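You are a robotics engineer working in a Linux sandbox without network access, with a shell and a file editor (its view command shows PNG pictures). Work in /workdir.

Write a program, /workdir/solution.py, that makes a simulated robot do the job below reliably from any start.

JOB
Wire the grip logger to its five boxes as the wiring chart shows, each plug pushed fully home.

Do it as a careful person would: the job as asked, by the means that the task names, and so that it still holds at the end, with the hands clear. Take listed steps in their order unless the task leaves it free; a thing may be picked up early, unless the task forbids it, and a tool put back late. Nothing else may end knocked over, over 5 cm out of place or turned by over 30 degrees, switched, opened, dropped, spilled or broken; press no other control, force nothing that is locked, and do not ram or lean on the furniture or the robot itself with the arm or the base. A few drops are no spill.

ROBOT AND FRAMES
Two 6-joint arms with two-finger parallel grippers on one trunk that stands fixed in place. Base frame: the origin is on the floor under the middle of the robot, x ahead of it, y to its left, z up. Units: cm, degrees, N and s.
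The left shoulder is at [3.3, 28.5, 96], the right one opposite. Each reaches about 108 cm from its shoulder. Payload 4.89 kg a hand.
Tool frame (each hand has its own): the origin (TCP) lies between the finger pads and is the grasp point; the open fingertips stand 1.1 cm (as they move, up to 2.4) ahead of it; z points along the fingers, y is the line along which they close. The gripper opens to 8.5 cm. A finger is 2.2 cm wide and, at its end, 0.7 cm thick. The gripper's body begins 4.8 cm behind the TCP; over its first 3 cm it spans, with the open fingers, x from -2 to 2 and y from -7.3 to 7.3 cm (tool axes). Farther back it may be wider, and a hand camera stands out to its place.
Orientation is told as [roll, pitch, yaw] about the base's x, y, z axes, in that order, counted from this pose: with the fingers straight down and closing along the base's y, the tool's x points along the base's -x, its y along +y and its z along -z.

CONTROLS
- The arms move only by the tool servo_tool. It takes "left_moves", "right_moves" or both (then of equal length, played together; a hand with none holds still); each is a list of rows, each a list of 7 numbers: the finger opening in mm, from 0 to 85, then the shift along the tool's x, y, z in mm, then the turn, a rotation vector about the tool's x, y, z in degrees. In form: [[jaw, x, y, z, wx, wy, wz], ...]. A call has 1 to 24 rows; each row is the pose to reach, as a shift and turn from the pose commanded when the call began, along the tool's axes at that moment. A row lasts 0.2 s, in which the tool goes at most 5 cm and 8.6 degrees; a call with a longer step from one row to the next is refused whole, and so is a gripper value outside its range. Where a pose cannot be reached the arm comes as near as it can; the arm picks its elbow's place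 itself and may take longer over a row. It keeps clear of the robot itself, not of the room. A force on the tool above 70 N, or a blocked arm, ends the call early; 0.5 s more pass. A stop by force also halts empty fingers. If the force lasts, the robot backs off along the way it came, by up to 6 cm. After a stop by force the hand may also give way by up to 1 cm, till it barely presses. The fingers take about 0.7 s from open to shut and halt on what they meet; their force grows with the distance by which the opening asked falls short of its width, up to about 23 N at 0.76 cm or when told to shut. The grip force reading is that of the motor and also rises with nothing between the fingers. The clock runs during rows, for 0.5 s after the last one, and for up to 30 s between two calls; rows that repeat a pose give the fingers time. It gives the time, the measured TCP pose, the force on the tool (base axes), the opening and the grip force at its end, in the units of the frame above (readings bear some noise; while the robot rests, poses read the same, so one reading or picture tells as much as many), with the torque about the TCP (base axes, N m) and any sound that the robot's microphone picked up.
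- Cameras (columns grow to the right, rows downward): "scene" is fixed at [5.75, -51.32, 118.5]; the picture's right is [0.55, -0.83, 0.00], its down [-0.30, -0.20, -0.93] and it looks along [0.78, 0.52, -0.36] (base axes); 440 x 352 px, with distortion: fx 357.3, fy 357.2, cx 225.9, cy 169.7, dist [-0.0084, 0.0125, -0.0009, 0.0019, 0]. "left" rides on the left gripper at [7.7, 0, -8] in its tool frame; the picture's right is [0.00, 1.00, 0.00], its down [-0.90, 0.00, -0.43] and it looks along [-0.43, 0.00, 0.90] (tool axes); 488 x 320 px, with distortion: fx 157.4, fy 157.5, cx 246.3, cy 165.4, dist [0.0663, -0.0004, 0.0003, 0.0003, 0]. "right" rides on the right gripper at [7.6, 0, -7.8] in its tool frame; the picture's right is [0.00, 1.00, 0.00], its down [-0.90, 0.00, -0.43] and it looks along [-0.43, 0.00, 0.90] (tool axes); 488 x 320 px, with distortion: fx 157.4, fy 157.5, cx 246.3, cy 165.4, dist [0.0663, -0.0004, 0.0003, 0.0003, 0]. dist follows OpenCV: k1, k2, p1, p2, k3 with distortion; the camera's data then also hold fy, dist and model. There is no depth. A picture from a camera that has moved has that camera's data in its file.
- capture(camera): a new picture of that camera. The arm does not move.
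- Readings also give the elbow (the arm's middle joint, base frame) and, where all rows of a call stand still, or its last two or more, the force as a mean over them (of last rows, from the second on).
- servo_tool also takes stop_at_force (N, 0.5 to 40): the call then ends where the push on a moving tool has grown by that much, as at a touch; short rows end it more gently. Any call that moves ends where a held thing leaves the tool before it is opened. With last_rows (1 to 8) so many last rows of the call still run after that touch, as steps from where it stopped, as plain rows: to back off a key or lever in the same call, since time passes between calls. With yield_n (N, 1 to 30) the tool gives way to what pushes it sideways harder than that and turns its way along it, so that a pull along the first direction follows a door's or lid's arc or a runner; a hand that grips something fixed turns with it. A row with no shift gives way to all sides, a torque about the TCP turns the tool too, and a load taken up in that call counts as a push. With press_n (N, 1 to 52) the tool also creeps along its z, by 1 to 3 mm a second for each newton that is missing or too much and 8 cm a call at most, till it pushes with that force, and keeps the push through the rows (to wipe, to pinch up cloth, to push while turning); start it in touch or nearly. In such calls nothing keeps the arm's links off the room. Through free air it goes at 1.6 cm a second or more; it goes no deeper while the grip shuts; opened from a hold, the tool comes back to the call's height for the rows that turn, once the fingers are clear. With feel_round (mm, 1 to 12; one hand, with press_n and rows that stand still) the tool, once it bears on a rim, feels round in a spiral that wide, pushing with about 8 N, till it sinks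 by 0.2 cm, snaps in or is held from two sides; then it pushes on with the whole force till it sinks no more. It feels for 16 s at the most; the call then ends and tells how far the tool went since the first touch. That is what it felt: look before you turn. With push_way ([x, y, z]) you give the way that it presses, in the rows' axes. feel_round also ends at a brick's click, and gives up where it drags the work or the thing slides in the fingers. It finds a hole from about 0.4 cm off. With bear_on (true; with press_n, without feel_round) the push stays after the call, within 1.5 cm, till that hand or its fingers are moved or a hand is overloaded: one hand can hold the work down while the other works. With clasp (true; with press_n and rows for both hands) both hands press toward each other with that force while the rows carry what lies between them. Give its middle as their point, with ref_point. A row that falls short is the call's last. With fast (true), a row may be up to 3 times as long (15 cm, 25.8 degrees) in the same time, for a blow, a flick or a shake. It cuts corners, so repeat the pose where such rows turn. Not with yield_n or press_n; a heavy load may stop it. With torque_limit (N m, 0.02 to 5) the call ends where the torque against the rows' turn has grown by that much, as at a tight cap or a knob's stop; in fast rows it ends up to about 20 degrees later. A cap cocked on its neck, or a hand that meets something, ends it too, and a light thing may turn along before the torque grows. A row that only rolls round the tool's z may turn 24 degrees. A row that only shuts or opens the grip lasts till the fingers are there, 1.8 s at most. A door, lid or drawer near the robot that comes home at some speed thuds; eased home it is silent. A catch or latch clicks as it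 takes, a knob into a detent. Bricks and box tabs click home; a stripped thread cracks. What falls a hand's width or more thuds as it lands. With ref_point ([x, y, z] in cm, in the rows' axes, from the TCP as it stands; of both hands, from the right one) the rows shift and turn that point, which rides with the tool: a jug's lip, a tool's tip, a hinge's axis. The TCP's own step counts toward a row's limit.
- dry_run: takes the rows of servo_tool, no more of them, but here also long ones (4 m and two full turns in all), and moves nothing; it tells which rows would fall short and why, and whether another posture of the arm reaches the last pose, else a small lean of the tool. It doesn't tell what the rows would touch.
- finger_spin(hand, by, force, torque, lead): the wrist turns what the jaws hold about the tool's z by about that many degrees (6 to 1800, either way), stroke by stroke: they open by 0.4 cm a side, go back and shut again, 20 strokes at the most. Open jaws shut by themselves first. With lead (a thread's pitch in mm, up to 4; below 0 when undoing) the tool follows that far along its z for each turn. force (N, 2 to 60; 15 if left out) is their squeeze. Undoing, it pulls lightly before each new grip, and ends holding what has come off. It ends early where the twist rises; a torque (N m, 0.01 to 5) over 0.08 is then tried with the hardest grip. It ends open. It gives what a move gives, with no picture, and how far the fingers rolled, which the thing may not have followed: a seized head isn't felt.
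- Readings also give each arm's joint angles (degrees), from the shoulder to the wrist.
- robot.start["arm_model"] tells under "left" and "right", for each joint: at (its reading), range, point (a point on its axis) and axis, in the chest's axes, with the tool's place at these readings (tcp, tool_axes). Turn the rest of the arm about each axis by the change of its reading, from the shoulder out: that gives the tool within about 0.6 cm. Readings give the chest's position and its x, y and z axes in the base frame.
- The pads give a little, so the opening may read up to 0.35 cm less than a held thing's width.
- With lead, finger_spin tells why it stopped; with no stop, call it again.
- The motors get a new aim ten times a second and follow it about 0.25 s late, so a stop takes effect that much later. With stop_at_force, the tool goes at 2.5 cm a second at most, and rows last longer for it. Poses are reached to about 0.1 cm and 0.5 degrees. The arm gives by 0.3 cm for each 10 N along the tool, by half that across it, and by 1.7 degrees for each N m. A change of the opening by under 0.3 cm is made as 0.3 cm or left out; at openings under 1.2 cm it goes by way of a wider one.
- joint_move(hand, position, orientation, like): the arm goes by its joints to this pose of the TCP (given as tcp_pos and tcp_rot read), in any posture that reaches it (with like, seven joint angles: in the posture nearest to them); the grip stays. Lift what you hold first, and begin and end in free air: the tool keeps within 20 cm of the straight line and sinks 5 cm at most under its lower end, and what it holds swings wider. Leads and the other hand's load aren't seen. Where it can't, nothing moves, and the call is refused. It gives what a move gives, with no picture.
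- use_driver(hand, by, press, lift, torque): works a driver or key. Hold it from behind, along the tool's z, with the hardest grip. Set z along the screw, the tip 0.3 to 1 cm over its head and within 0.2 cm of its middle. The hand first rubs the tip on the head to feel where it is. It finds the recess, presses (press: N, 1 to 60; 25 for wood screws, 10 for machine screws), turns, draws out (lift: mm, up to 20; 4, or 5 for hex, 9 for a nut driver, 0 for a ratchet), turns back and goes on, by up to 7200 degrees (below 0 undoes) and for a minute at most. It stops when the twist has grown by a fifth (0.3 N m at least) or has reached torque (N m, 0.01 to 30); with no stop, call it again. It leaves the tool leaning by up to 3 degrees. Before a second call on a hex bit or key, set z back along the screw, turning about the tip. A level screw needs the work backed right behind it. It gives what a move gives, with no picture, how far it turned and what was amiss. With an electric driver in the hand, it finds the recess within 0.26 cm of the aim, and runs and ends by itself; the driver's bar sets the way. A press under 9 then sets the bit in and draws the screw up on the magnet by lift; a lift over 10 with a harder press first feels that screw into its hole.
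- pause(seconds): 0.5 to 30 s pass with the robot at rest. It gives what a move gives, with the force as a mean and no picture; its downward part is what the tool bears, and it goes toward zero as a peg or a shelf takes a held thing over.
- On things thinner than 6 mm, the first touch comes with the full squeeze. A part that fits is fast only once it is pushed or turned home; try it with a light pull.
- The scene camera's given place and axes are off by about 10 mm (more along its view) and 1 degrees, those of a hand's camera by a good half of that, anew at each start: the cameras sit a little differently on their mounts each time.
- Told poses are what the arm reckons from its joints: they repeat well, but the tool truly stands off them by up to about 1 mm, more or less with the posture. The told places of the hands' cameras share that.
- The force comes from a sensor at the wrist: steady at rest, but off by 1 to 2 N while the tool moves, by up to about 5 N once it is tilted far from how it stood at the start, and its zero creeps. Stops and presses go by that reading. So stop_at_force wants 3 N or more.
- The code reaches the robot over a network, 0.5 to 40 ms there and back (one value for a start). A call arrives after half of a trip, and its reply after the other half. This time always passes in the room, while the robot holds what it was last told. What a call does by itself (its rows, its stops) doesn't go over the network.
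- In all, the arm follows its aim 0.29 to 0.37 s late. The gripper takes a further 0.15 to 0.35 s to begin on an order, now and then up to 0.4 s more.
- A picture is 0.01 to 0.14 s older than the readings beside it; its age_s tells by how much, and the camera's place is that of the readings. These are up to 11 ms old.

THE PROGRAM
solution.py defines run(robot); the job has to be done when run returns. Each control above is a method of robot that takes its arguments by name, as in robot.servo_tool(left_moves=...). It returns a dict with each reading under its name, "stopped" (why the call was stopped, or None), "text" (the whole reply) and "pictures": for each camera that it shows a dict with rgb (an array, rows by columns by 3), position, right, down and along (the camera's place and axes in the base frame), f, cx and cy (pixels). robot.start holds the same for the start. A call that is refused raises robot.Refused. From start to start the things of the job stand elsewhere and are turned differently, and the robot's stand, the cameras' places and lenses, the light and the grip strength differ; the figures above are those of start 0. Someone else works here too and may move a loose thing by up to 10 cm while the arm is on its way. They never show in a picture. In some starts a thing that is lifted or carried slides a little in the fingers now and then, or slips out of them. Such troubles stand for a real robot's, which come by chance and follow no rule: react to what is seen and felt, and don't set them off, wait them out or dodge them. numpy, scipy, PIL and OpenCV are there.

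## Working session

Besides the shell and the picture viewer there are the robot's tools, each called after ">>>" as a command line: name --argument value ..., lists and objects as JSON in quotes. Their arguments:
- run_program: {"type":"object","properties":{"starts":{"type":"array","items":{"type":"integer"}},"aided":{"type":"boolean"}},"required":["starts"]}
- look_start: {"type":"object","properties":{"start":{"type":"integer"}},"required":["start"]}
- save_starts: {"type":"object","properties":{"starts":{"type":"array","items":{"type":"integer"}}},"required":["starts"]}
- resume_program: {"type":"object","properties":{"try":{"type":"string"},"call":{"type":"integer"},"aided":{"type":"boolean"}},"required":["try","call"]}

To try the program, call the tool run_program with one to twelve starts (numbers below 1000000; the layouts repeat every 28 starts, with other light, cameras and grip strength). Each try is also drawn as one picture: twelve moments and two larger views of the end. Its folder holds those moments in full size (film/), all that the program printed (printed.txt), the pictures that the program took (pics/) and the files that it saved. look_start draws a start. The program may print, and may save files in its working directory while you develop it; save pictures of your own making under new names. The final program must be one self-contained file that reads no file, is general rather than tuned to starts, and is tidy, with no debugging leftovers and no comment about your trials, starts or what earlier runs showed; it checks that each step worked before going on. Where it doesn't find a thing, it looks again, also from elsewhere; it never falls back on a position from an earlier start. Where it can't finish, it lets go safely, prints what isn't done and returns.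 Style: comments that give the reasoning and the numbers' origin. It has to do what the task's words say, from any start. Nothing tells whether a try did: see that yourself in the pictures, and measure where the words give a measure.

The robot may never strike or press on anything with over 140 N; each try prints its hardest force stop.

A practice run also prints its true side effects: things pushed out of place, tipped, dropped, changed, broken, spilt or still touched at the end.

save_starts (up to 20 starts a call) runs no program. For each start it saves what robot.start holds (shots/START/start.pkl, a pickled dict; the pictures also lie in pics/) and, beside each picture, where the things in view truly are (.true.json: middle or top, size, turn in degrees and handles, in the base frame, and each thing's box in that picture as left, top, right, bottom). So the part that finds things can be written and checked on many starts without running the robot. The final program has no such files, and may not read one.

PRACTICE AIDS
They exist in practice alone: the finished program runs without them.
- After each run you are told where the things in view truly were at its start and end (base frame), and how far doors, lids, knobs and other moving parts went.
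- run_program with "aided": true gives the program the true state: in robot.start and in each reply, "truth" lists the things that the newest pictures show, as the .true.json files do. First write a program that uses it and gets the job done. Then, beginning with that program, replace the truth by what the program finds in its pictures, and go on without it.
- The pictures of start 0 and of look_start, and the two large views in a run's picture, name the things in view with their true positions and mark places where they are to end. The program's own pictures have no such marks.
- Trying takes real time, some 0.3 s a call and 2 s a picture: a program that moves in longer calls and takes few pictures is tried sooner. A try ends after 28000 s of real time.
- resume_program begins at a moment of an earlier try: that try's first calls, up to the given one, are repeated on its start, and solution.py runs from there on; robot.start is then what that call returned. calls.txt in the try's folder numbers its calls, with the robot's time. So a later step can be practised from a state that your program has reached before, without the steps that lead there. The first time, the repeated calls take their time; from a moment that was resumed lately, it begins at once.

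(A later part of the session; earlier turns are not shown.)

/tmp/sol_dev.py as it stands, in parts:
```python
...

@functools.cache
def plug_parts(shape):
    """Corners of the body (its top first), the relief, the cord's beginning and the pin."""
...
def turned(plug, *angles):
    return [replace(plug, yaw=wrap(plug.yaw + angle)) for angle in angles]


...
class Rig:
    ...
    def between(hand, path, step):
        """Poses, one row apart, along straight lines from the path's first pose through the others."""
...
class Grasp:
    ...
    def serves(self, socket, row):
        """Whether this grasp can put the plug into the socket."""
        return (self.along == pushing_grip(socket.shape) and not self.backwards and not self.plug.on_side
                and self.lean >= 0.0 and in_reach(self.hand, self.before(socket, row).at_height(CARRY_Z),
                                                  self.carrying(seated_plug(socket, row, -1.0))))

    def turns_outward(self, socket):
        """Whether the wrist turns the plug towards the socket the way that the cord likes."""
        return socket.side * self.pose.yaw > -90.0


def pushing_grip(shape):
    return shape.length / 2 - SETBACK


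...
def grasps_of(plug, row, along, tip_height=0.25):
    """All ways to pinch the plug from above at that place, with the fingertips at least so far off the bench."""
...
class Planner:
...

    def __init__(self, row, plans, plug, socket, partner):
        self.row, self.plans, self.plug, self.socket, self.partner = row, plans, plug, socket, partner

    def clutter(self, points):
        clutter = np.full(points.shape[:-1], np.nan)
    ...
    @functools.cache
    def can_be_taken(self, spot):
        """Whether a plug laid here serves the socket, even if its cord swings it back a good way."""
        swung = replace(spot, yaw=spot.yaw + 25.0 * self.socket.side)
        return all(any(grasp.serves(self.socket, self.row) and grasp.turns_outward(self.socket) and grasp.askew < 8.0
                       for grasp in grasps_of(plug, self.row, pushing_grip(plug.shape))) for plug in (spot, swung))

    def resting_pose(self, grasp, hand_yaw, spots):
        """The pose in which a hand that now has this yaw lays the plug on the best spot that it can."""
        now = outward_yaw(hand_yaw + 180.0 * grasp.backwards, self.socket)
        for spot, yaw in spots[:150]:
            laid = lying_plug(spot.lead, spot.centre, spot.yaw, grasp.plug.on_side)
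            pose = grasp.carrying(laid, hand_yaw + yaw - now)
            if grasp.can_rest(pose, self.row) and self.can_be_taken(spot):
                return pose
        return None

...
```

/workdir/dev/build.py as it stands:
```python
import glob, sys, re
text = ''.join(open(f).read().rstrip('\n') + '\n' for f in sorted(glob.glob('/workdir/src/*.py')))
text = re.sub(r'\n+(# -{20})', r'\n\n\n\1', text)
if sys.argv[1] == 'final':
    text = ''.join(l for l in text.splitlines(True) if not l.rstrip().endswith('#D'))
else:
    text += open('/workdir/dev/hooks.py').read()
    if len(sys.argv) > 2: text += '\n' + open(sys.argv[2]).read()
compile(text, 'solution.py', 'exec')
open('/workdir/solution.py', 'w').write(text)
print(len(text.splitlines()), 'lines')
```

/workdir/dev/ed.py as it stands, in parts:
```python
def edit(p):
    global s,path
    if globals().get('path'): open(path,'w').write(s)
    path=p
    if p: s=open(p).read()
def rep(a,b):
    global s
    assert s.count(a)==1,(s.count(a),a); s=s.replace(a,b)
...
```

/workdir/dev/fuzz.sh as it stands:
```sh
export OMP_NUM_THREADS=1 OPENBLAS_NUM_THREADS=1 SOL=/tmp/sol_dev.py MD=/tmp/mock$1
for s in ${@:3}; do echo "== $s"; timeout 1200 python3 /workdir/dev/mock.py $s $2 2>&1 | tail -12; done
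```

```bash
cd /workdir && pkill -f fuzz.sh; pkill -f mock.py; free -m; export OMP_NUM_THREADS=1 OPENBLAS_NUM_THREADS=1; cat > /tmp/e.py <<'E'
exec(open('/workdir/dev/ed.py').read())
edit('/workdir/src/50_grasps.py')
rep('''socket, partner

    def clutter''','''socket, partner
        self.verdicts = {}    # of can_be_taken, which is slow, for each spot

    def clutter''')
between('''    @functools.cache
    def can_be_taken''','''    def resting_pose''','''    def can_be_taken(self, spot):
        """Whether a plug laid here serves the socket, even if its cord swings it back a good way."""
        row, socket = self.row, self.socket
        if spot not in self.verdicts:
            self.verdicts[spot] = all(
                any(grasp.serves(socket, row) and grasp.turns_outward(socket) and grasp.askew < 8.0
                    for grasp in grasps_of(plug, row, pushing_grip(plug.shape)))
                for plug in [spot] + turned(spot, 25.0 * socket.side))
        return self.verdicts[spot]

''')
edit(None)
E
python3 /tmp/e.py; grep -n -A1 "functools.cache" src/*.py; python3 dev/build.py dev; cp solution.py /tmp/sol_dev.py; tail -5 dev/mock.py; echo 'import resource; print("MB", resource.getrusage(0).ru_maxrss//1024)' >> dev/mock.py;  timeout 550 bash dev/fuzz.sh a 0.35 1
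```

```text
               total        used        free      shared  buff/cache   available
Mem:            3984        1811        2103          13         290        2173
Swap:              0           0           0
src/30_plugs.py:51:@functools.cache
src/30_plugs.py-52-def plug_parts(shape):
--
src/40_arms.py:82:@functools.cache
src/40_arms.py-83-def gripper_points(opening):
1818 lines
Plan.area_of = lambda plan, lead, points: random.random() * (random.random() < fail * 3)
Plan.clutter = lambda plan, points, plug: np.zeros(points.shape[:-1])
Plan.gap = lambda plan, s, row: (setattr(plan, 'last', (1, 0, 0)), 0.0 if random.random() >= fail else np.nan)[1]
if os.path.exists('/workdir/dev/mock_extra.py'): exec(open('/workdir/dev/mock_extra.py').read())
run(Mock()); print('clock', _S['rig'].reading['clock'], 'calls', _S['n'], 'views', len(_LOG))
== 1
Not done: red lead in LEFT FINGER
clock 3901.2999999999593 calls 3676 views 994
MB 1027
```

```bash
cd /workdir && export OMP_NUM_THREADS=1 OPENBLAS_NUM_THREADS=1; python3 - <<'E'
exec(open('/workdir/dev/ed.py').read())
edit('/workdir/src/40_arms.py')
rep("@functools.cache\ndef gripper_points","@functools.lru_cache\ndef gripper_points")
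edit(None)
E
python3 dev/build.py dev; cp solution.py /tmp/sol_dev.py; grep -n "def capture" -A12 dev/mock.py; ps aux --sort=-rss | head -4 | cut -c1-200; echo 'import gc; print({c.__name__: sum(type(o) is c for o in gc.get_objects()) for c in (Plan, View, Planner)}, "log MB", sum({id(e["picture"]["rgb"]): np.asarray(e["picture"]["rgb"]).nbytes for e in _LOG}.values())>>20)' >> dev/mock.py; (timeout 560 bash dev/fuzz.sh a 0.3 7 13 > /tmp/fa.txt & timeout 560 bash dev/fuzz.sh b 0.0 2 8 > /tmp/fb.txt; wait); cat /tmp/fa.txt /tmp/fb.txt
```

```text
1818 lines
53:    def capture(m, camera):
54-        h = camera; p = dict(m.start['pictures'][h]); R = m.R[h]
55-        p.update(position=np.array(m.r[h + '_tcp_pos']) + R @ CAMERA_AT, right=R @ (0, 1, 0), down=R @ (-.9, 0, -.43), along=R @ (-.43, 0, .9))
56-        p['rgb'] = p['rgb'] * 0 + 120
57-        return dict(pictures={h: p})
58-ROW = lambda: Row([np.array([86.5, y0 + o, 77.6]) for _, _, o in CHART])
59-find_row = lambda views: ROW()
60-adjust = lambda views, row: (row, dict.fromkeys(HANDS, np.zeros(6)), dict.fromkeys(HANDS, 30))
61-Plan.find_plugs = lambda plan, lead: [Plug(q.lead, q.centre.copy(), q.yaw) for q in P if q.lead == lead and plan.slant(q.centre[:2]) < 1.2]
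62-Fitter.measure = lambda f, p: (setattr(f, 'last', 0), replace(p, pitch=random.choice([0, 0, -12, 6]) if fail else 0))[1]
63-Plan.cord_pieces = lambda plan, lead: [(q.centre - 5 * heading(q.yaw), q.yaw) for q in P if q.lead == lead]
64-Plan.area_of = lambda plan, lead, points: random.random() * (random.random() < fail * 3)
65-Plan.clutter = lambda plan, points, plug: np.zeros(points.shape[:-1])
USER       PID %CPU %MEM    VSZ   RSS TTY      STAT START   TIME COMMAND
root         1  0.2  0.2  63028 12040 ?        S<Ll 00:52   2:12 /process_api --firecracker-init --addr 0.0.0.0:2024 --max-ws-buffer-size 32768 --block-local-connections --log-vsock-port 5002 --contro
agent     8326  0.0  0.1   7112  4212 ?        R    15:04   0:00 ps aux --sort=-rss
== 7
Not done: green lead in NET
clock 4085.099999999996 calls 3878 views 1054
MB 1082
{'Plan': 1, 'View': 1, 'Planner': 0} log MB 470
== 13
== 2
All ten plugs are home.
clock 654.6000000000025 calls 564 views 119
MB 241
{'Plan': 2, 'View': 2, 'Planner': 0} log MB 53
== 8
All ten plugs are home.
clock 627.7000000000027 calls 548 views 114
MB 236
{'Plan': 2, 'View': 2, 'Planner': 0} log MB 50
```

```bash
cd /workdir && pkill -f mock.py; cp -r src dev/src_v7; python3 dev/build.py final && cp solution.py dev/final_b.py && grep -cE "note|#D|open\(" solution.py; grep -nE "note|#D|open\(" solution.py; awk 'length>120' solution.py | wc -l; python3 -c "import solution" && md5sum solution.py
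```

```text
1699 lines
0
0
c8c79d5b675b382430a6cb16b43f927a  solution.py
```

>>> run_program --starts '[216,217,218,219,220,221,222,223,224,225,226,227]' --aided false

```text
start 216: the program ran to its end; ended at 915 s after 499 calls; force stops 0; side effects: none; picture: runs/023_start216/film.png
truly, at the start (base frame, cm): black lead middle [81.8, 23.1, 74.2]; black plug middle [75.4, 18.3, 74.6], turned 88.0 degrees; black plug middle [75.8, 29.7, 74.6], turned 88.0 degrees; red lead middle [78.1, 38.2, 74.3]; red plug middle [67.6, 34.5, 74.7], turned 79.0 degrees; red plug middle [69.8, 45.7, 74.7], turned 79.0 degrees; yellow lead middle [78.3, 6.7, 74.3]; yellow plug middle [69.6, 0.0, 74.7], turned 96.0 degrees; yellow plug middle [68.5, 11.4, 74.7], turned 96.0 degrees; white lead middle [81.7, -28.1, 74.4]; white plug middle [80.4, -38.1, 74.5], turned 121.0 degrees; white plug middle [73.7, -26.4, 74.5], turned 113.0 degrees; green lead middle [81.9, -10.9, 74.5]; green plug middle [82.0, -17.1, 74.6], turned 118.0 degrees; green plug middle [76.5, -7.1, 74.6], turned 118.0 degrees
truly, at the end (base frame, cm): black lead middle [76.9, 28.1, 75.4]; black plug middle [85.1, 16.7, 77.6], turned -88.0 degrees; black plug middle [85.1, 39.5, 77.6], turned -90.0 degrees; red lead middle [75.4, 19.8, 75.5]; red plug middle [85.9, 12.3, 77.6], turned -89.0 degrees; red plug middle [85.9, 27.5, 77.6], turned -90.0 degrees; yellow lead middle [76.1, -1.4, 75.3]; yellow plug middle [85.9, -10.5, 77.6], turned -91.0 degrees; yellow plug middle [85.9, 8.0, 77.6], turned -90.0 degrees; white lead middle [75.9, -8.5, 75.6]; white plug middle [85.0, -20.5, 77.6], turned -91.0 degrees; white plug middle [85.1, 3.5, 77.6], turned -90.0 degrees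; green lead middle [79.6, -19.4, 75.8]; green plug middle [85.2, -30.5, 77.6], turned -90.0 degrees; green plug middle [85.3, -0.8, 77.6], turned -90.0 degrees
All ten plugs are home.

start 217: the program ran to its end; ended at 925 s after 496 calls; force stops 0; side effects: none; picture: runs/023_start217/film.png
truly, at the start (base frame, cm): black lead middle [73.4, 5.9, 74.3]; black plug middle [65.5, -0.3, 74.6], turned 91.0 degrees; black plug middle [65.3, 11.1, 74.6], turned 91.0 degrees; red lead middle [78.3, 31.8, 74.3]; red plug middle [69.3, 25.1, 74.7], turned 96.0 degrees; red plug middle [68.2, 36.5, 74.7], turned 96.0 degrees; yellow lead middle [76.8, -3.6, 74.3]; yellow plug middle [66.8, -8.0, 74.7], turned 82.0 degrees; yellow plug middle [68.4, 3.3, 74.7], turned 82.0 degrees; white lead middle [81.6, -37.0, 74.2]; white plug middle [77.5, -42.1, 74.5], turned 107.0 degrees; white plug middle [74.1, -31.2, 74.5], turned 107.0 degrees; green lead middle [82.2, -20.3, 75.0]; green plug middle [82.8, -25.6, 74.6], turned 121.0 degrees; green plug middle [76.9, -15.8, 74.6], turned 121.0 degrees
truly, at the end (base frame, cm): black lead middle [80.1, 11.5, 76.2]; black plug middle [85.0, 6.7, 77.6], turned -86.0 degrees; black plug middle [85.0, 29.4, 77.6], turned -87.0 degrees; red lead middle [75.3, 9.8, 75.5]; red plug middle [85.9, 2.4, 77.6], turned -89.0 degrees; red plug middle [85.9, 17.5, 77.6], turned -90.0 degrees; yellow lead middle [76.5, -10.8, 75.2]; yellow plug middle [85.9, -20.5, 77.6], turned -90.0 degrees; yellow plug middle [85.9, -2.0, 77.6], turned -90.0 degrees; white lead middle [80.2, -21.5, 76.2]; white plug middle [85.0, -30.5, 77.6], turned -91.0 degrees; white plug middle [85.0, -6.4, 77.6], turned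 -90.0 degrees; green lead middle [80.4, -26.0, 76.3]; green plug middle [85.2, -40.4, 77.6], turned -92.0 degrees; green plug middle [85.3, -10.8, 77.6], turned -90.0 degrees
All ten plugs are home.

start 218: the program ran to its end; ended at 858 s after 477 calls; force stops 0; side effects: none; picture: runs/023_start218/film.png
truly, at the start (base frame, cm): black lead middle [81.5, 13.7, 74.2]; black plug middle [77.0, 5.3, 74.6], turned 119.0 degrees; black plug middle [71.4, 15.3, 74.6], turned 119.0 degrees; red lead middle [83.2, 31.5, 74.3]; red plug middle [75.8, 34.3, 74.7], turned 59.0 degrees; red plug middle [81.7, 44.1, 74.7], turned 59.0 degrees; yellow lead middle [82.4, -4.8, 74.3]; yellow plug middle [75.9, -11.6, 74.7], turned 95.0 degrees; yellow plug middle [74.9, -0.3, 74.7], turned 95.0 degrees; white lead middle [77.1, -45.2, 74.2]; white plug middle [67.6, -47.6, 74.5], turned 69.0 degrees; white plug middle [71.7, -36.9, 74.5], turned 69.0 degrees; green lead middle [80.6, -25.0, 74.2]; green plug middle [73.1, -30.6, 74.6], turned 90.0 degrees; green plug middle [72.5, -19.3, 74.6], turned 91.0 degrees
truly, at the end (base frame, cm): black lead middle [76.6, 18.3, 75.3]; black plug middle [85.1, 6.8, 77.6], turned -90.0 degrees; black plug middle [85.1, 29.5, 77.6], turned -90.0 degrees; red lead middle [76.6, 9.0, 75.7]; red plug middle [85.9, 2.3, 77.6], turned -89.0 degrees; red plug middle [85.9, 17.5, 77.6], turned -90.0 degrees; yellow lead middle [76.4, -11.2, 75.5]; yellow plug middle [85.9, -20.5, 77.6], turned -91.0 degrees; yellow plug middle [85.9, -2.1, 77.6], turned -89.0 degrees; white lead middle [76.2, -18.4, 75.6]; white plug middle [85.0, -30.5, 77.6], turned -90.0 degrees; white plug middle [85.0, -6.4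, 77.6], turned -90.0 degrees; green lead middle [77.5, -25.6, 75.2]; green plug middle [85.2, -40.5, 77.6], turned -90.0 degrees; green plug middle [85.2, -10.8, 77.6], turned -90.0 degrees
All ten plugs are home.

start 219: the program ran to its end; ended at 1118 s after 591 calls; force stops 0; side effects: none; picture: runs/023_start219/film.png
truly, at the start (base frame, cm): black lead middle [76.6, 2.5, 74.6]; black plug middle [70.1, -7.1, 74.6], turned 88.0 degrees; black plug middle [70.2, 4.3, 75.1], turned 87.0 degrees; red lead middle [81.2, 23.3, 74.3]; red plug middle [71.3, 18.2, 74.7], turned 87.0 degrees; red plug middle [71.9, 29.6, 74.7], turned 87.0 degrees; yellow lead middle [82.3, -8.8, 74.3]; yellow plug middle [73.6, -12.0, 74.7], turned 58.0 degrees; yellow plug middle [79.6, -2.3, 74.7], turned 58.0 degrees; white lead middle [76.3, -41.7, 74.2]; white plug middle [70.1, -49.3, 74.5], turned 105.0 degrees; white plug middle [67.0, -38.3, 74.5], turned 105.0 degrees; green lead middle [75.3, -28.0, 74.2]; green plug middle [67.1, -33.2, 74.6], turned 86.0 degrees; green plug middle [67.8, -21.8, 74.6], turned 86.0 degrees
truly, at the end (base frame, cm): black lead middle [80.1, 15.1, 76.7]; black plug middle [85.1, 1.8, 77.6], turned -91.0 degrees; black plug middle [85.0, 24.4, 77.6], turned -88.0 degrees; red lead middle [75.4, 4.7, 75.4]; red plug middle [85.9, -2.7, 77.6], turned -89.0 degrees; red plug middle [85.9, 12.4, 77.6], turned -89.0 degrees; yellow lead middle [77.7, -15.3, 75.8]; yellow plug middle [85.9, -25.5, 77.6], turned -90.0 degrees; yellow plug middle [85.9, -7.0, 77.6], turned -90.0 degrees; white lead middle [76.3, -23.4, 75.5]; white plug middle [85.0, -35.5, 77.6], turned -90.0 degrees; white plug middle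 [85.0, -11.5, 77.6], turned -88.0 degrees; green lead middle [77.1, -30.7, 75.3]; green plug middle [85.2, -45.5, 77.6], turned -90.0 degrees; green plug middle [85.3, -15.8, 77.6], turned -90.0 degrees
All ten plugs are home.

start 220: the program ran to its end; ended at 1284 s after 690 calls; force stops 0; side effects: none; picture: runs/023_start220/film.png
truly, at the start (base frame, cm): black lead middle [76.8, 12.1, 74.4]; black plug middle [67.9, 4.3, 74.6], turned 62.0 degrees; black plug middle [72.4, 17.9, 74.9], turned 41.0 degrees; red lead middle [89.1, 44.8, 74.3]; red plug middle [79.5, 39.1, 74.7], turned 90.0 degrees; red plug middle [79.4, 50.5, 74.7], turned 90.0 degrees; yellow lead middle [85.6, -4.1, 78.4]; yellow plug middle [78.5, -4.1, 74.7], turned 76.0 degrees; yellow plug middle [81.2, 7.0, 74.7], turned 76.0 degrees; white lead middle [81.7, -40.4, 74.2]; white plug middle [73.8, -46.2, 74.5], turned 91.0 degrees; white plug middle [73.6, -34.8, 74.5], turned 91.0 degrees; green lead middle [77.3, -15.2, 74.2]; green plug middle [68.5, -19.3, 74.6], turned 79.0 degrees; green plug middle [70.6, -8.1, 74.6], turned 79.0 degrees
truly, at the end (base frame, cm): black lead middle [79.2, 24.3, 75.9]; black plug middle [85.1, 11.8, 77.6], turned -90.0 degrees; black plug middle [85.1, 34.4, 77.6], turned -87.0 degrees; red lead middle [79.8, 19.0, 75.5]; red plug middle [85.9, 7.3, 77.6], turned -89.0 degrees; red plug middle [85.9, 22.5, 77.6], turned -90.0 degrees; yellow lead middle [80.0, -6.6, 76.7]; yellow plug middle [85.9, -15.5, 77.6], turned -90.0 degrees; yellow plug middle [85.9, 3.0, 77.6], turned 89.0 degrees; white lead middle [77.5, -14.1, 75.8]; white plug middle [85.0, -25.5, 77.6], turned -92.0 degrees; white plug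 middle [85.0, -1.4, 77.6], turned -90.0 degrees; green lead middle [77.2, -20.6, 75.2]; green plug middle [85.2, -35.5, 77.6], turned -90.0 degrees; green plug middle [85.2, -5.8, 77.6], turned -90.0 degrees
All ten plugs are home.

start 221: the program ran to its end; ended at 935 s after 509 calls; force stops 0; side effects: none; picture: runs/023_start221/film.png
truly, at the start (base frame, cm): black lead middle [74.8, 12.8, 74.7]; black plug middle [67.9, 5.3, 74.6], turned 96.0 degrees; black plug middle [66.7, 16.6, 74.6], turned 96.0 degrees; red lead middle [78.8, 43.8, 74.3]; red plug middle [71.5, 35.4, 74.7], turned 108.0 degrees; red plug middle [67.9, 46.2, 74.7], turned 108.0 degrees; yellow lead middle [82.3, 0.6, 74.3]; yellow plug middle [74.2, -4.2, 74.7], turned 82.0 degrees; yellow plug middle [75.8, 7.1, 74.7], turned 82.0 degrees; white lead middle [78.7, -29.2, 74.2]; white plug middle [75.0, -38.4, 74.5], turned 122.0 degrees; white plug middle [68.9, -28.7, 74.5], turned 122.0 degrees; green lead middle [80.6, -15.0, 74.2]; green plug middle [73.4, -21.5, 74.6], turned 96.0 degrees; green plug middle [72.2, -10.1, 74.6], turned 96.0 degrees
truly, at the end (base frame, cm): black lead middle [76.4, 23.3, 75.7]; black plug middle [85.1, 11.8, 77.6], turned -90.0 degrees; black plug middle [85.1, 34.5, 77.6], turned -90.0 degrees; red lead middle [75.3, 14.8, 75.5]; red plug middle [85.9, 7.4, 77.6], turned -90.0 degrees; red plug middle [85.9, 22.5, 77.6], turned -90.0 degrees; yellow lead middle [76.7, -6.7, 75.3]; yellow plug middle [85.9, -15.5, 77.6], turned -90.0 degrees; yellow plug middle [85.9, 3.0, 77.6], turned -90.0 degrees; white lead middle [76.3, -13.5, 75.6]; white plug middle [85.0, -25.5, 77.6], turned -90.0 degrees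; white plug middle [85.0, -1.5, 77.6], turned -87.0 degrees; green lead middle [77.1, -20.7, 75.5]; green plug middle [85.2, -35.5, 77.6], turned -90.0 degrees; green plug middle [85.3, -5.8, 77.6], turned -90.0 degrees
All ten plugs are home.

start 222: the program ran to its end; ended at 954 s after 523 calls; force stops 0; side effects: none; picture: runs/023_start222/film.png
truly, at the start (base frame, cm): black lead middle [77.8, -7.8, 74.2]; black plug middle [69.3, -12.9, 74.6], turned 85.0 degrees; black plug middle [70.2, -1.5, 74.6], turned 85.0 degrees; red lead middle [83.1, 18.5, 74.3]; red plug middle [76.3, 11.9, 74.7], turned 97.0 degrees; red plug middle [75.0, 23.3, 74.7], turned 97.0 degrees; yellow lead middle [85.4, -8.3, 78.0]; yellow plug middle [80.1, -18.9, 74.7], turned 106.0 degrees; yellow plug middle [77.0, -7.9, 74.7], turned 106.0 degrees; white lead middle [78.9, -51.0, 74.2]; white plug middle [70.3, -55.9, 74.5], turned 84.0 degrees; white plug middle [71.4, -44.5, 74.5], turned 84.0 degrees; green lead middle [78.4, -28.4, 74.2]; green plug middle [74.0, -37.0, 74.6], turned 117.0 degrees; green plug middle [68.9, -26.8, 74.6], turned 117.0 degrees
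truly, at the end (base frame, cm): black lead middle [76.9, 6.0, 75.5]; black plug middle [85.0, -3.3, 77.6], turned -87.0 degrees; black plug middle [85.1, 19.4, 77.6], turned -87.0 degrees; red lead middle [75.5, -0.1, 75.7]; red plug middle [85.9, -7.6, 77.6], turned -91.0 degrees; red plug middle [85.9, 7.4, 77.6], turned -89.0 degrees; yellow lead middle [78.9, -20.3, 77.5]; yellow plug middle [85.9, -30.5, 77.6], turned -90.0 degrees; yellow plug middle [85.9, -12.0, 77.6], turned -90.0 degrees; white lead middle [75.9, -28.7, 75.7]; white plug middle [85.0, -40.5, 77.6], turned -90.0 degrees; white plug middle [85.0, -16.4, 77.6], turned -90.0 degrees; green lead middle [77.1, -35.7, 75.3]; green plug middle [85.2, -50.5, 77.6], turned -90.0 degrees; green plug middle [85.2, -20.8, 77.6], turned -90.0 degrees
All ten plugs are home.

start 223: the program ran to its end; ended at 914 s after 509 calls; force stops 0; side effects: none; picture: runs/023_start223/film.png
truly, at the start (base frame, cm): black lead middle [79.6, 18.8, 74.2]; black plug middle [70.7, 14.4, 74.6], turned 81.0 degrees; black plug middle [72.4, 25.7, 74.6], turned 81.0 degrees; red lead middle [86.7, 43.0, 74.3]; red plug middle [81.0, 33.5, 74.7], turned 118.0 degrees; red plug middle [75.5, 43.5, 74.7], turned 119.0 degrees; yellow lead middle [84.8, 2.4, 77.7]; yellow plug middle [79.6, -8.2, 74.7], turned 114.0 degrees; yellow plug middle [74.8, 2.0, 74.7], turned 115.0 degrees; white lead middle [75.3, -37.4, 74.2]; white plug middle [70.5, -46.0, 74.5], turned 115.0 degrees; white plug middle [65.6, -35.7, 74.5], turned 115.0 degrees; green lead middle [79.8, -7.5, 74.2]; green plug middle [73.3, -14.7, 74.6], turned 102.0 degrees; green plug middle [70.8, -3.6, 74.6], turned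 103.0 degrees
truly, at the end (base frame, cm): black lead middle [77.0, 18.0, 75.3]; black plug middle [85.1, 6.8, 77.6], turned -90.0 degrees; black plug middle [85.1, 29.5, 77.6], turned -90.0 degrees; red lead middle [75.2, 10.0, 75.5]; red plug middle [85.9, 2.3, 77.6], turned -90.0 degrees; red plug middle [85.9, 17.5, 77.6], turned -90.0 degrees; yellow lead middle [76.1, -9.4, 77.8]; yellow plug middle [85.9, -20.5, 77.6], turned -90.0 degrees; yellow plug middle [85.9, -2.0, 77.6], turned -91.0 degrees; white lead middle [76.2, -18.3, 76.2]; white plug middle [85.0, -30.6, 77.6], turned -90.0 degrees; white plug middle [85.0, -6.5, 77.6], turned -90.0 degrees; green lead middle [76.1, -25.3, 75.2]; green plug middle [85.2, -40.5, 77.6], turned -92.0 degrees; green plug middle [85.2, -10.8, 77.6], turned -91.0 degrees
All ten plugs are home.

start 224: the program ran to its end; ended at 1117 s after 630 calls; force stops 0; side effects: none; picture: runs/023_start224/film.png
truly, at the start (base frame, cm): black lead middle [76.2, 17.5, 74.2]; black plug middle [67.5, 12.8, 74.6], turned 83.0 degrees; black plug middle [68.9, 24.2, 74.6], turned 83.0 degrees; red lead middle [86.4, 30.6, 77.6]; red plug middle [77.2, 25.2, 74.7], turned 84.0 degrees; red plug middle [78.3, 36.5, 74.7], turned 84.0 degrees; yellow lead middle [79.4, -1.2, 74.3]; yellow plug middle [71.3, -8.5, 74.7], turned 101.0 degrees; yellow plug middle [69.2, 2.7, 74.7], turned 101.0 degrees; white lead middle [82.8, -38.5, 74.2]; white plug middle [81.0, -46.6, 74.5], turned 97.0 degrees; white plug middle [79.1, -33.9, 74.5], turned 84.0 degrees; green lead middle [79.3, -15.4, 74.2]; green plug middle [76.0, -24.5, 74.6], turned 124.0 degrees; green plug middle [69.6, -15.1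, 74.6], turned 124.0 degrees
truly, at the end (base frame, cm): black lead middle [76.5, 18.5, 75.3]; black plug middle [85.1, 6.8, 77.6], turned -91.0 degrees; black plug middle [85.1, 29.5, 77.6], turned -90.0 degrees; red lead middle [80.9, 7.6, 77.5]; red plug middle [85.9, 2.3, 77.6], turned -89.0 degrees; red plug middle [85.9, 17.4, 77.6], turned -90.0 degrees; yellow lead middle [76.1, -11.5, 75.4]; yellow plug middle [85.9, -20.5, 77.6], turned -90.0 degrees; yellow plug middle [85.9, -2.1, 77.6], turned -89.0 degrees; white lead middle [76.6, -18.1, 76.4]; white plug middle [85.0, -30.5, 77.6], turned -90.0 degrees; white plug middle [85.0, -6.6, 77.6], turned -86.0 degrees; green lead middle [77.1, -24.3, 75.5]; green plug middle [85.2, -40.5, 77.6], turned -90.0 degrees; green plug middle [85.2, -10.8, 77.6], turned -90.0 degrees
All ten plugs are home.

start 225: the program ran to its end; ended at 1076 s after 564 calls; force stops 0; side effects: none; picture: runs/023_start225/film.png
truly, at the start (base frame, cm): black lead middle [82.7, 7.4, 74.4]; black plug middle [80.6, -0.3, 74.6], turned 94.0 degrees; black plug middle [79.9, 11.1, 74.6], turned 94.0 degrees; red lead middle [78.3, 25.3, 74.3]; red plug middle [69.1, 18.9, 74.7], turned 94.0 degrees; red plug middle [68.3, 30.3, 74.7], turned 94.0 degrees; yellow lead middle [77.7, -8.7, 74.3]; yellow plug middle [68.4, -14.6, 74.7], turned 91.0 degrees; yellow plug middle [68.3, -3.2, 74.7], turned 91.0 degrees; white lead middle [81.9, -47.5, 74.4]; white plug middle [74.8, -56.5, 74.5], turned 86.0 degrees; white plug middle [75.0, -45.1, 74.6], turned 86.0 degrees; green lead middle [76.9, -32.8, 74.3]; green plug middle [67.0, -38.4, 74.6], turned 54.0 degrees; green plug middle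 [73.7, -29.5, 74.7], turned 57.0 degrees
truly, at the end (base frame, cm): black lead middle [77.1, 14.0, 75.8]; black plug middle [85.1, 1.8, 77.6], turned -90.0 degrees; black plug middle [85.1, 24.4, 77.6], turned -88.0 degrees; red lead middle [75.3, 4.8, 75.5]; red plug middle [85.9, -2.7, 77.6], turned -89.0 degrees; red plug middle [85.9, 12.4, 77.6], turned -89.0 degrees; yellow lead middle [76.2, -16.5, 75.4]; yellow plug middle [85.9, -25.5, 77.6], turned -90.0 degrees; yellow plug middle [85.9, -7.0, 77.6], turned -91.0 degrees; white lead middle [75.8, -24.0, 75.4]; white plug middle [85.0, -35.5, 77.6], turned -90.0 degrees; white plug middle [85.0, -11.4, 77.6], turned -90.0 degrees; green lead middle [77.6, -30.6, 76.2]; green plug middle [85.2, -15.8, 77.6], turned 90.0 degrees; green plug middle [85.2, -45.5, 77.6], turned -90.0 degrees
All ten plugs are home.

start 226: the program ran to its end; ended at 927 s after 512 calls; force stops 0; side effects: none; picture: runs/023_start226/film.png
truly, at the start (base frame, cm): black lead middle [82.2, 7.2, 74.2]; black plug middle [78.4, 3.1, 74.6], turned 94.0 degrees; black plug middle [77.6, 14.5, 74.6], turned 94.0 degrees; red lead middle [81.4, 36.0, 74.3]; red plug middle [75.5, 26.5, 74.7], turned 118.0 degrees; red plug middle [70.3, 36.6, 74.7], turned 118.0 degrees; yellow lead middle [80.1, -9.7, 74.3]; yellow plug middle [70.1, -14.4, 74.7], turned 84.0 degrees; yellow plug middle [71.4, -3.1, 74.7], turned 84.0 degrees; white lead middle [82.1, -43.5, 74.2]; white plug middle [78.9, -49.8, 74.5], turned 107.0 degrees; white plug middle [75.7, -38.9, 74.5], turned 107.0 degrees; green lead middle [80.9, -25.5, 74.2]; green plug middle [74.1, -30.4, 74.6], turned 66.0 degrees; green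 plug middle [78.7, -20.0, 74.6], turned 66.0 degrees
truly, at the end (base frame, cm): black lead middle [76.3, 13.3, 75.6]; black plug middle [85.1, 1.8, 77.6], turned -89.0 degrees; black plug middle [85.1, 24.5, 77.6], turned -90.0 degrees; red lead middle [75.3, 4.8, 75.5]; red plug middle [85.9, -2.6, 77.6], turned -90.0 degrees; red plug middle [85.9, 12.5, 77.6], turned -90.0 degrees; yellow lead middle [76.4, -16.5, 75.3]; yellow plug middle [85.9, -25.5, 77.6], turned -90.0 degrees; yellow plug middle [85.9, -7.0, 77.6], turned -91.0 degrees; white lead middle [76.2, -23.4, 75.3]; white plug middle [85.0, -35.5, 77.5], turned -90.0 degrees; white plug middle [85.1, -11.4, 77.6], turned -90.0 degrees; green lead middle [79.1, -30.5, 76.2]; green plug middle [85.3, -45.5, 77.6], turned -90.0 degrees; green plug middle [85.2, -15.8, 77.6], turned -90.0 degrees
All ten plugs are home.

start 227: the program ran to its end; ended at 1161 s after 613 calls; force stops 0; side effects: none; picture: runs/023_start227/film.png
truly, at the start (base frame, cm): black lead middle [79.2, 12.7, 74.7]; black plug middle [71.4, 4.6, 74.6], turned 84.0 degrees; black plug middle [72.4, 15.9, 74.7], turned 86.0 degrees; red lead middle [82.6, 35.4, 74.3]; red plug middle [74.0, 32.7, 74.7], turned 88.0 degrees; red plug middle [74.4, 44.1, 74.7], turned 88.0 degrees; yellow lead middle [84.5, 2.3, 76.2]; yellow plug middle [81.6, -4.5, 74.7], turned 103.0 degrees; yellow plug middle [79.0, 6.6, 74.8], turned 103.0 degrees; white lead middle [75.4, -28.8, 74.2]; white plug middle [69.9, -36.9, 74.5], turned 111.0 degrees; white plug middle [65.9, -26.3, 74.5], turned 111.0 degrees; green lead middle [79.9, -15.8, 74.3]; green plug middle [71.2, -19.9, 74.6], turned 61.0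 degrees; green plug middle [76.7, -10.0, 74.6], turned 61.0 degrees
truly, at the end (base frame, cm): black lead middle [81.2, 16.2, 76.7]; black plug middle [85.0, 11.6, 77.6], turned -84.0 degrees; black plug middle [85.1, 34.4, 77.6], turned -87.0 degrees; red lead middle [76.1, 14.1, 75.4]; red plug middle [85.9, 7.3, 77.6], turned -90.0 degrees; red plug middle [85.9, 22.4, 77.6], turned -90.0 degrees; yellow lead middle [81.2, -4.1, 77.1]; yellow plug middle [85.9, -15.5, 77.6], turned -90.0 degrees; yellow plug middle [85.9, 3.0, 77.6], turned -92.0 degrees; white lead middle [76.2, -13.5, 75.3]; white plug middle [85.0, -25.5, 77.6], turned -90.0 degrees; white plug middle [85.0, -1.4, 77.6], turned -90.0 degrees; green lead middle [78.6, -20.6, 75.9]; green plug middle [85.2, -35.5, 77.6], turned -90.0 degrees; green plug middle [85.2, -5.8, 77.6], turned -90.0 degrees
All ten plugs are home.
```

>>> run_program --starts '[228,229,230,231,232,233,234,235]' --aided false

```text
start 228: the program ran to its end; ended at 853 s after 492 calls; force stops 0; side effects: none; picture: runs/024_start228/film.png
truly, at the start (base frame, cm): black lead middle [76.5, -0.4, 74.2]; black plug middle [67.7, -5.0, 74.6], turned 83.0 degrees; black plug middle [69.2, 6.4, 74.6], turned 83.0 degrees; red lead middle [81.0, 24.1, 74.3]; red plug middle [70.6, 22.1, 74.7], turned 54.0 degrees; red plug middle [77.4, 31.3, 74.7], turned 54.0 degrees; yellow lead middle [82.6, -9.8, 74.3]; yellow plug middle [75.2, -13.0, 74.7], turned 88.0 degrees; yellow plug middle [77.8, -0.5, 74.7], turned 81.0 degrees; white lead middle [78.5, -51.6, 74.2]; white plug middle [68.9, -53.6, 74.5], turned 66.0 degrees; white plug middle [73.5, -43.2, 74.5], turned 66.0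 degrees; green lead middle [79.3, -23.4, 74.2]; green plug middle [71.7, -29.4, 74.6], turned 92.0 degrees; green plug middle [71.2, -18.0, 74.6], turned 92.0 degrees
truly, at the end (base frame, cm): black lead middle [76.4, 13.0, 75.3]; black plug middle [85.1, 1.7, 77.6], turned -89.0 degrees; black plug middle [85.0, 24.3, 77.6], turned -86.0 degrees; red lead middle [76.6, 5.6, 75.8]; red plug middle [85.9, -2.7, 77.6], turned -89.0 degrees; red plug middle [85.9, 12.4, 77.6], turned -89.0 degrees; yellow lead middle [76.4, -16.9, 75.9]; yellow plug middle [85.9, -25.5, 77.6], turned -90.0 degrees; yellow plug middle [85.9, -7.0, 77.6], turned -90.0 degrees; white lead middle [75.9, -23.4, 75.9]; white plug middle [85.0, -35.5, 77.6], turned -90.0 degrees; white plug middle [85.0, -11.4, 77.6], turned -90.0 degrees; green lead middle [77.0, -30.6, 75.2]; green plug middle [85.2, -45.5, 77.6], turned -90.0 degrees; green plug middle [85.2, -15.8, 77.6], turned -90.0 degrees
All ten plugs are home.

start 229: the program ran to its end; ended at 934 s after 543 calls; force stops 1, the hardest at 70 N; side effects: none; picture: runs/024_start229/film.png
truly, at the start (base frame, cm): black lead middle [81.8, 12.6, 74.2]; black plug middle [76.5, 6.4, 74.6], turned 98.0 degrees; black plug middle [74.9, 17.7, 74.6], turned 98.0 degrees; red lead middle [84.6, 28.2, 74.3]; red plug middle [78.7, 24.0, 74.8], turned 114.0 degrees; red plug middle [74.0, 34.4, 74.7], turned 114.0 degrees; yellow lead middle [82.6, -4.3, 74.3]; yellow plug middle [75.2, -9.2, 74.7], turned 77.0 degrees; yellow plug middle [77.8, 1.9, 74.7], turned 77.0 degrees; white lead middle [82.8, -38.7, 74.4]; white plug middle [80.6, -48.6, 74.5], turned 108.0 degrees; white plug middle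 [78.8, -41.1, 74.8], turned 134.0 degrees; green lead middle [82.8, -21.1, 74.7]; green plug middle [84.4, -27.2, 74.7], turned 121.0 degrees; green plug middle [78.6, -17.4, 74.6], turned 120.0 degrees
truly, at the end (base frame, cm): black lead middle [77.3, 17.4, 75.6]; black plug middle [85.1, 6.8, 77.6], turned -90.0 degrees; black plug middle [85.1, 29.5, 77.6], turned -90.0 degrees; red lead middle [76.4, 9.0, 75.6]; red plug middle [85.9, 2.4, 77.6], turned -90.0 degrees; red plug middle [85.9, 17.5, 77.6], turned -90.0 degrees; yellow lead middle [76.8, -11.3, 75.4]; yellow plug middle [85.9, -20.5, 77.6], turned -90.0 degrees; yellow plug middle [85.9, -2.0, 77.6], turned -90.0 degrees; white lead middle [75.4, -21.2, 75.5]; white plug middle [85.1, -30.5, 77.6], turned -90.0 degrees; white plug middle [85.1, -6.4, 77.6], turned -90.0 degrees; green lead middle [79.5, -28.4, 76.0]; green plug middle [85.3, -40.5, 77.6], turned -90.0 degrees; green plug middle [85.2, -10.8, 77.6], turned -90.0 degrees
All ten plugs are home.

start 230: the program ran to its end; ended at 916 s after 526 calls; force stops 1, the hardest at 70 N; side effects: none; picture: runs/024_start230/film.png
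truly, at the start (base frame, cm): black lead middle [77.3, 7.5, 74.4]; black plug middle [68.2, 4.3, 74.6], turned 68.0 degrees; black plug middle [70.5, 15.6, 74.6], turned 78.0 degrees; red lead middle [82.3, 38.5, 74.3]; red plug middle [75.4, 29.8, 74.7], turned 111.0 degrees; red plug middle [71.3, 40.4, 74.7], turned 111.0 degrees; yellow lead middle [76.3, 5.3, 74.3]; yellow plug middle [66.7, -0.4, 74.7], turned 88.0 degrees; yellow plug middle [67.1, 11.0, 74.7], turned 91.0 degrees; white lead middle [83.0, -38.7, 74.4]; white plug middle [80.3, -43.9, 74.5], turned 81.0 degrees; white plug middle [82.0, -32.7, 74.5], turned 81.0 degrees; green lead middle [81.8, -20.8, 74.3]; green plug middle [79.7, -28.3, 74.6], turned 101.0 degrees; green plug middle [77.5, -17.1, 74.6], turned 101.0 degrees
truly, at the end (base frame, cm): black lead middle [79.6, 11.8, 75.8]; black plug middle [85.1, 6.7, 77.6], turned -89.0 degrees; black plug middle [85.1, 29.5, 77.6], turned -90.0 degrees; red lead middle [75.3, 9.9, 75.7]; red plug middle [85.9, 2.3, 77.6], turned -90.0 degrees; red plug middle [85.9, 17.5, 77.6], turned -90.0 degrees; yellow lead middle [79.0, -5.2, 76.0]; yellow plug middle [85.9, -20.5, 77.6], turned -91.0 degrees; yellow plug middle [85.9, -2.0, 77.6], turned -90.0 degrees; white lead middle [78.7, -16.1, 76.2]; white plug middle [85.0, -30.4, 77.6], turned -93.0 degrees; white plug middle [85.0, -6.5, 77.6], turned -89.0 degrees; green lead middle [76.7, -25.5, 75.5]; green plug middle [85.2, -40.5, 77.6], turned -91.0 degrees; green plug middle [85.2, -10.8, 77.6], turned -90.0 degrees
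All ten plugs are home.

start 231: the program ran to its end; ended at 901 s after 502 calls; force stops 0; side effects: none; picture: runs/024_start231/film.png
truly, at the start (base frame, cm): black lead middle [76.9, 20.1, 74.3]; black plug middle [69.3, 13.8, 74.7], turned 95.0 degrees; black plug middle [68.3, 24.9, 74.6], turned 96.0 degrees; red lead middle [81.6, 36.2, 74.3]; red plug middle [71.1, 32.2, 74.7], turned 80.0 degrees; red plug middle [73.1, 43.5, 74.7], turned 80.0 degrees; yellow lead middle [77.1, 12.6, 74.3]; yellow plug middle [67.9, 6.4, 74.7], turned 91.0 degrees; yellow plug middle [67.6, 17.9, 74.8], turned 95.0 degrees; white lead middle [77.5, -27.2, 74.2]; white plug middle [73.8, -36.3, 74.5], turned 122.0 degrees; white plug middle [67.7, -26.7, 74.5], turned 123.0 degrees; green lead middle [78.7, -5.2, 74.2]; green plug middle [76.3, -14.6, 74.6], turned 129.0 degrees; green plug middle [69.0, -5.7, 74.6], turned 129.0 degrees
truly, at the end (base frame, cm): black lead middle [79.5, 17.3, 76.0]; black plug middle [85.1, 11.8, 77.6], turned -90.0 degrees; red lead middle [75.4, 14.8, 75.4]; red plug middle [85.9, 7.4, 77.6], turned -90.0 degrees; red plug middle [85.9, 22.5, 77.6], turned -91.0 degrees; yellow lead middle [75.9, -4.4, 75.2]; yellow plug middle [85.9, 3.0, 77.6], turned -90.0 degrees; white lead middle [76.0, -13.6, 75.4]; white plug middle [85.0, -1.5, 77.6], turned -89.0 degrees; green lead middle [78.1, -20.6, 76.1]; green plug middle [85.2, -35.5, 77.6], turned -90.0 degrees; green plug middle [85.2, -5.8, 77.6], turned -91.0 degrees
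All ten plugs are home.

start 232: the program ran to its end; ended at 876 s after 486 calls; force stops 0; side effects: none; picture: runs/024_start232/film.png
truly, at the start (base frame, cm): black lead middle [79.2, 20.8, 74.3]; black plug middle [75.8, 18.2, 75.0], turned 119.0 degrees; black plug middle [69.5, 27.4, 74.6], turned 121.0 degrees; red lead middle [88.9, 40.4, 74.3]; red plug middle [80.5, 33.2, 74.7], turned 100.0 degrees; red plug middle [78.5, 44.4, 74.7], turned 100.0 degrees; yellow lead middle [83.6, -4.3, 74.7]; yellow plug middle [80.2, -10.7, 74.7], turned 94.0 degrees; yellow plug middle [79.5, 0.7, 74.7], turned 94.0 degrees; white lead middle [78.1, -41.9, 74.2]; white plug middle [70.5, -48.1, 74.5], turned 94.0 degrees; white plug middle [69.7, -36.7, 74.5], turned 94.0 degrees; green lead middle [79.1, -19.9, 74.2]; green plug middle [75.1, -26.8, 74.6], turned 123.0 degrees; green plug middle [69.0, -17.2, 74.6], turned 123.0 degrees
truly, at the end (base frame, cm): black lead middle [78.5, 16.7, 75.7]; black plug middle [85.1, 6.8, 77.6], turned -90.0 degrees; black plug middle [85.1, 29.5, 77.6], turned -90.0 degrees; red lead middle [75.5, 9.8, 75.4]; red plug middle [85.9, 2.4, 77.6], turned -90.0 degrees; red plug middle [85.9, 17.5, 77.6], turned -90.0 degrees; yellow lead middle [80.2, -14.8, 76.2]; yellow plug middle [85.9, -2.0, 77.6], turned -89.0 degrees; white lead middle [76.0, -18.6, 75.7]; white plug middle [85.0, -30.5, 77.6], turned -90.0 degrees; white plug middle [85.0, -6.5, 77.6], turned -89.0 degrees; green lead middle [77.2, -25.7, 75.3]; green plug middle [85.3, -40.5, 77.6], turned -90.0 degrees; green plug middle [85.3, -10.8, 77.6], turned -90.0 degrees
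All ten plugs are home.

start 233: the program ran to its end; ended at 1242 s after 665 calls; force stops 0; side effects: none; picture: runs/024_start233/film.png
truly, at the start (base frame, cm): black lead middle [81.6, 17.9, 74.2]; black plug middle [73.9, 12.6, 74.6], turned 73.0 degrees; black plug middle [77.3, 23.5, 74.6], turned 73.0 degrees; red lead middle [77.7, 36.6, 74.8]; red plug middle [76.3, 30.1, 74.7], turned 95.0 degrees; red plug middle [75.2, 42.6, 74.7], turned -153.0 degrees; yellow lead middle [83.2, 0.7, 74.4]; yellow plug middle [78.4, -3.9, 74.7], turned 85.0 degrees; yellow plug middle [79.3, 7.5, 74.7], turned 85.0 degrees; white lead middle [82.8, -31.8, 74.7]; white plug middle [82.5, -37.1, 74.6], turned 121.0 degrees; white plug middle [76.7, -27.3, 74.5], turned 121.0 degrees; green lead middle [80.1, -15.2, 74.2]; green plug middle [73.7, -22.5, 74.6], turned 103.0 degrees; green plug middle [71.1, -11.4, 74.6], turned 103.0 degrees
truly, at the end (base frame, cm): black lead middle [77.1, 23.1, 76.0]; black plug middle [85.1, 11.7, 77.6], turned -88.0 degrees; black plug middle [85.1, 34.5, 77.6], turned -90.0 degrees; red lead middle [74.6, 15.6, 75.8]; red plug middle [85.9, 7.3, 77.6], turned -89.0 degrees; red plug middle [85.9, 22.4, 77.6], turned -90.0 degrees; yellow lead middle [77.1, -6.7, 75.5]; yellow plug middle [85.9, -15.6, 77.6], turned -89.0 degrees; yellow plug middle [85.9, 2.9, 77.6], turned -89.0 degrees; white lead middle [80.1, -16.6, 76.8]; white plug middle [85.0, -25.4, 77.6], turned -94.0 degrees; white plug middle [85.0, -1.4, 77.6], turned -90.0 degrees; green lead middle [77.8, -20.6, 75.8]; green plug middle [85.2, -35.5, 77.6], turned -90.0 degrees; green plug middle [85.2, -5.8, 77.6], turned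 -89.0 degrees
All ten plugs are home.

start 234: the program ran to its end; ended at 859 s after 491 calls; force stops 0; side effects: none; picture: runs/024_start234/film.png
truly, at the start (base frame, cm): black lead middle [75.3, 3.3, 74.2]; black plug middle [67.7, -3.0, 74.6], turned 95.0 degrees; black plug middle [66.7, 8.3, 74.6], turned 95.0 degrees; red lead middle [77.0, 33.9, 74.3]; red plug middle [67.1, 28.7, 74.7], turned 87.0 degrees; red plug middle [67.7, 40.0, 74.7], turned 87.0 degrees; yellow lead middle [81.0, -4.4, 74.3]; yellow plug middle [75.5, -10.1, 74.7], turned 120.0 degrees; yellow plug middle [72.7, 2.2, 74.7], turned 114.0 degrees; white lead middle [79.4, -34.9, 74.3]; white plug middle [75.5, -44.1, 74.5], turned 120.0 degrees; white plug middle [69.6, -34.4, 74.5], turned 125.0 degrees; green lead middle [78.8, -24.4, 74.3]; green plug middle [68.6, -25.0, 74.7], turned 57.0 degrees; green plug middle [75.4, -15.7, 74.6], turned 60.0 degrees
truly, at the end (base frame, cm): black lead middle [76.1, 18.3, 75.4]; black plug middle [85.1, 6.8, 77.6], turned -90.0 degrees; black plug middle [85.1, 29.5, 77.6], turned -90.0 degrees; red lead middle [75.3, 9.8, 75.5]; red plug middle [85.9, 2.4, 77.6], turned -90.0 degrees; red plug middle [85.9, 17.5, 77.6], turned -90.0 degrees; yellow lead middle [77.6, -12.6, 76.0]; yellow plug middle [85.9, -20.5, 77.6], turned -90.0 degrees; yellow plug middle [85.9, -2.1, 77.6], turned -89.0 degrees; white lead middle [76.5, -18.9, 75.6]; white plug middle [85.0, -30.5, 77.6], turned -90.0 degrees; white plug middle [85.0, -6.4, 77.6], turned -90.0 degrees; green lead middle [77.9, -25.1, 75.6]; green plug middle [85.2, -40.5, 77.6], turned -90.0 degrees; green plug middle [85.2, -10.8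, 77.6], turned -90.0 degrees
All ten plugs are home.

start 235: the program ran to its end; ended at 834 s after 480 calls; force stops 0; side effects: none; picture: runs/024_start235/film.png
truly, at the start (base frame, cm): black lead middle [75.7, 9.2, 74.2]; black plug middle [66.0, 7.1, 74.6], turned 67.0 degrees; black plug middle [70.4, 17.7, 74.6], turned 67.0 degrees; red lead middle [84.6, 29.7, 74.3]; red plug middle [80.4, 28.7, 74.7], turned 88.0 degrees; red plug middle [80.8, 40.1, 74.7], turned 88.0 degrees; yellow lead middle [82.3, -5.3, 74.3]; yellow plug middle [74.9, -12.7, 74.7], turned 90.0 degrees; yellow plug middle [74.9, -1.3, 74.7], turned 90.0 degrees; white lead middle [78.7, -39.2, 74.2]; white plug middle [70.3, -44.4, 74.5], turned 86.0 degrees; white plug middle [71.0, -33.0, 74.5], turned 86.0 degrees; green lead middle [81.7, -21.6, 74.2]; green plug middle [77.4, -28.7, 74.6], turned 87.0 degrees; green plug middle [78.0, -17.4, 74.6], turned 87.0 degrees
truly, at the end (base frame, cm): black lead middle [78.1, 18.5, 75.5]; black plug middle [85.1, 6.7, 77.6], turned -90.0 degrees; black plug middle [85.1, 29.4, 77.6], turned -89.0 degrees; red lead middle [77.3, 9.1, 75.6]; red plug middle [85.9, 2.3, 77.6], turned -90.0 degrees; red plug middle [85.9, 17.5, 77.6], turned -90.0 degrees; yellow lead middle [77.0, -11.1, 75.3]; yellow plug middle [85.9, -20.5, 77.6], turned -91.0 degrees; yellow plug middle [85.9, -2.0, 77.6], turned -91.0 degrees; white lead middle [76.3, -18.2, 75.6]; white plug middle [85.0, -6.4, 77.6], turned -90.0 degrees; green lead middle [76.6, -25.5, 75.4]; green plug middle [85.2, -40.5, 77.6], turned -90.0 degrees; green plug middle [85.2, -10.8, 77.6], turned -90.0 degrees
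All ten plugs are home.
```

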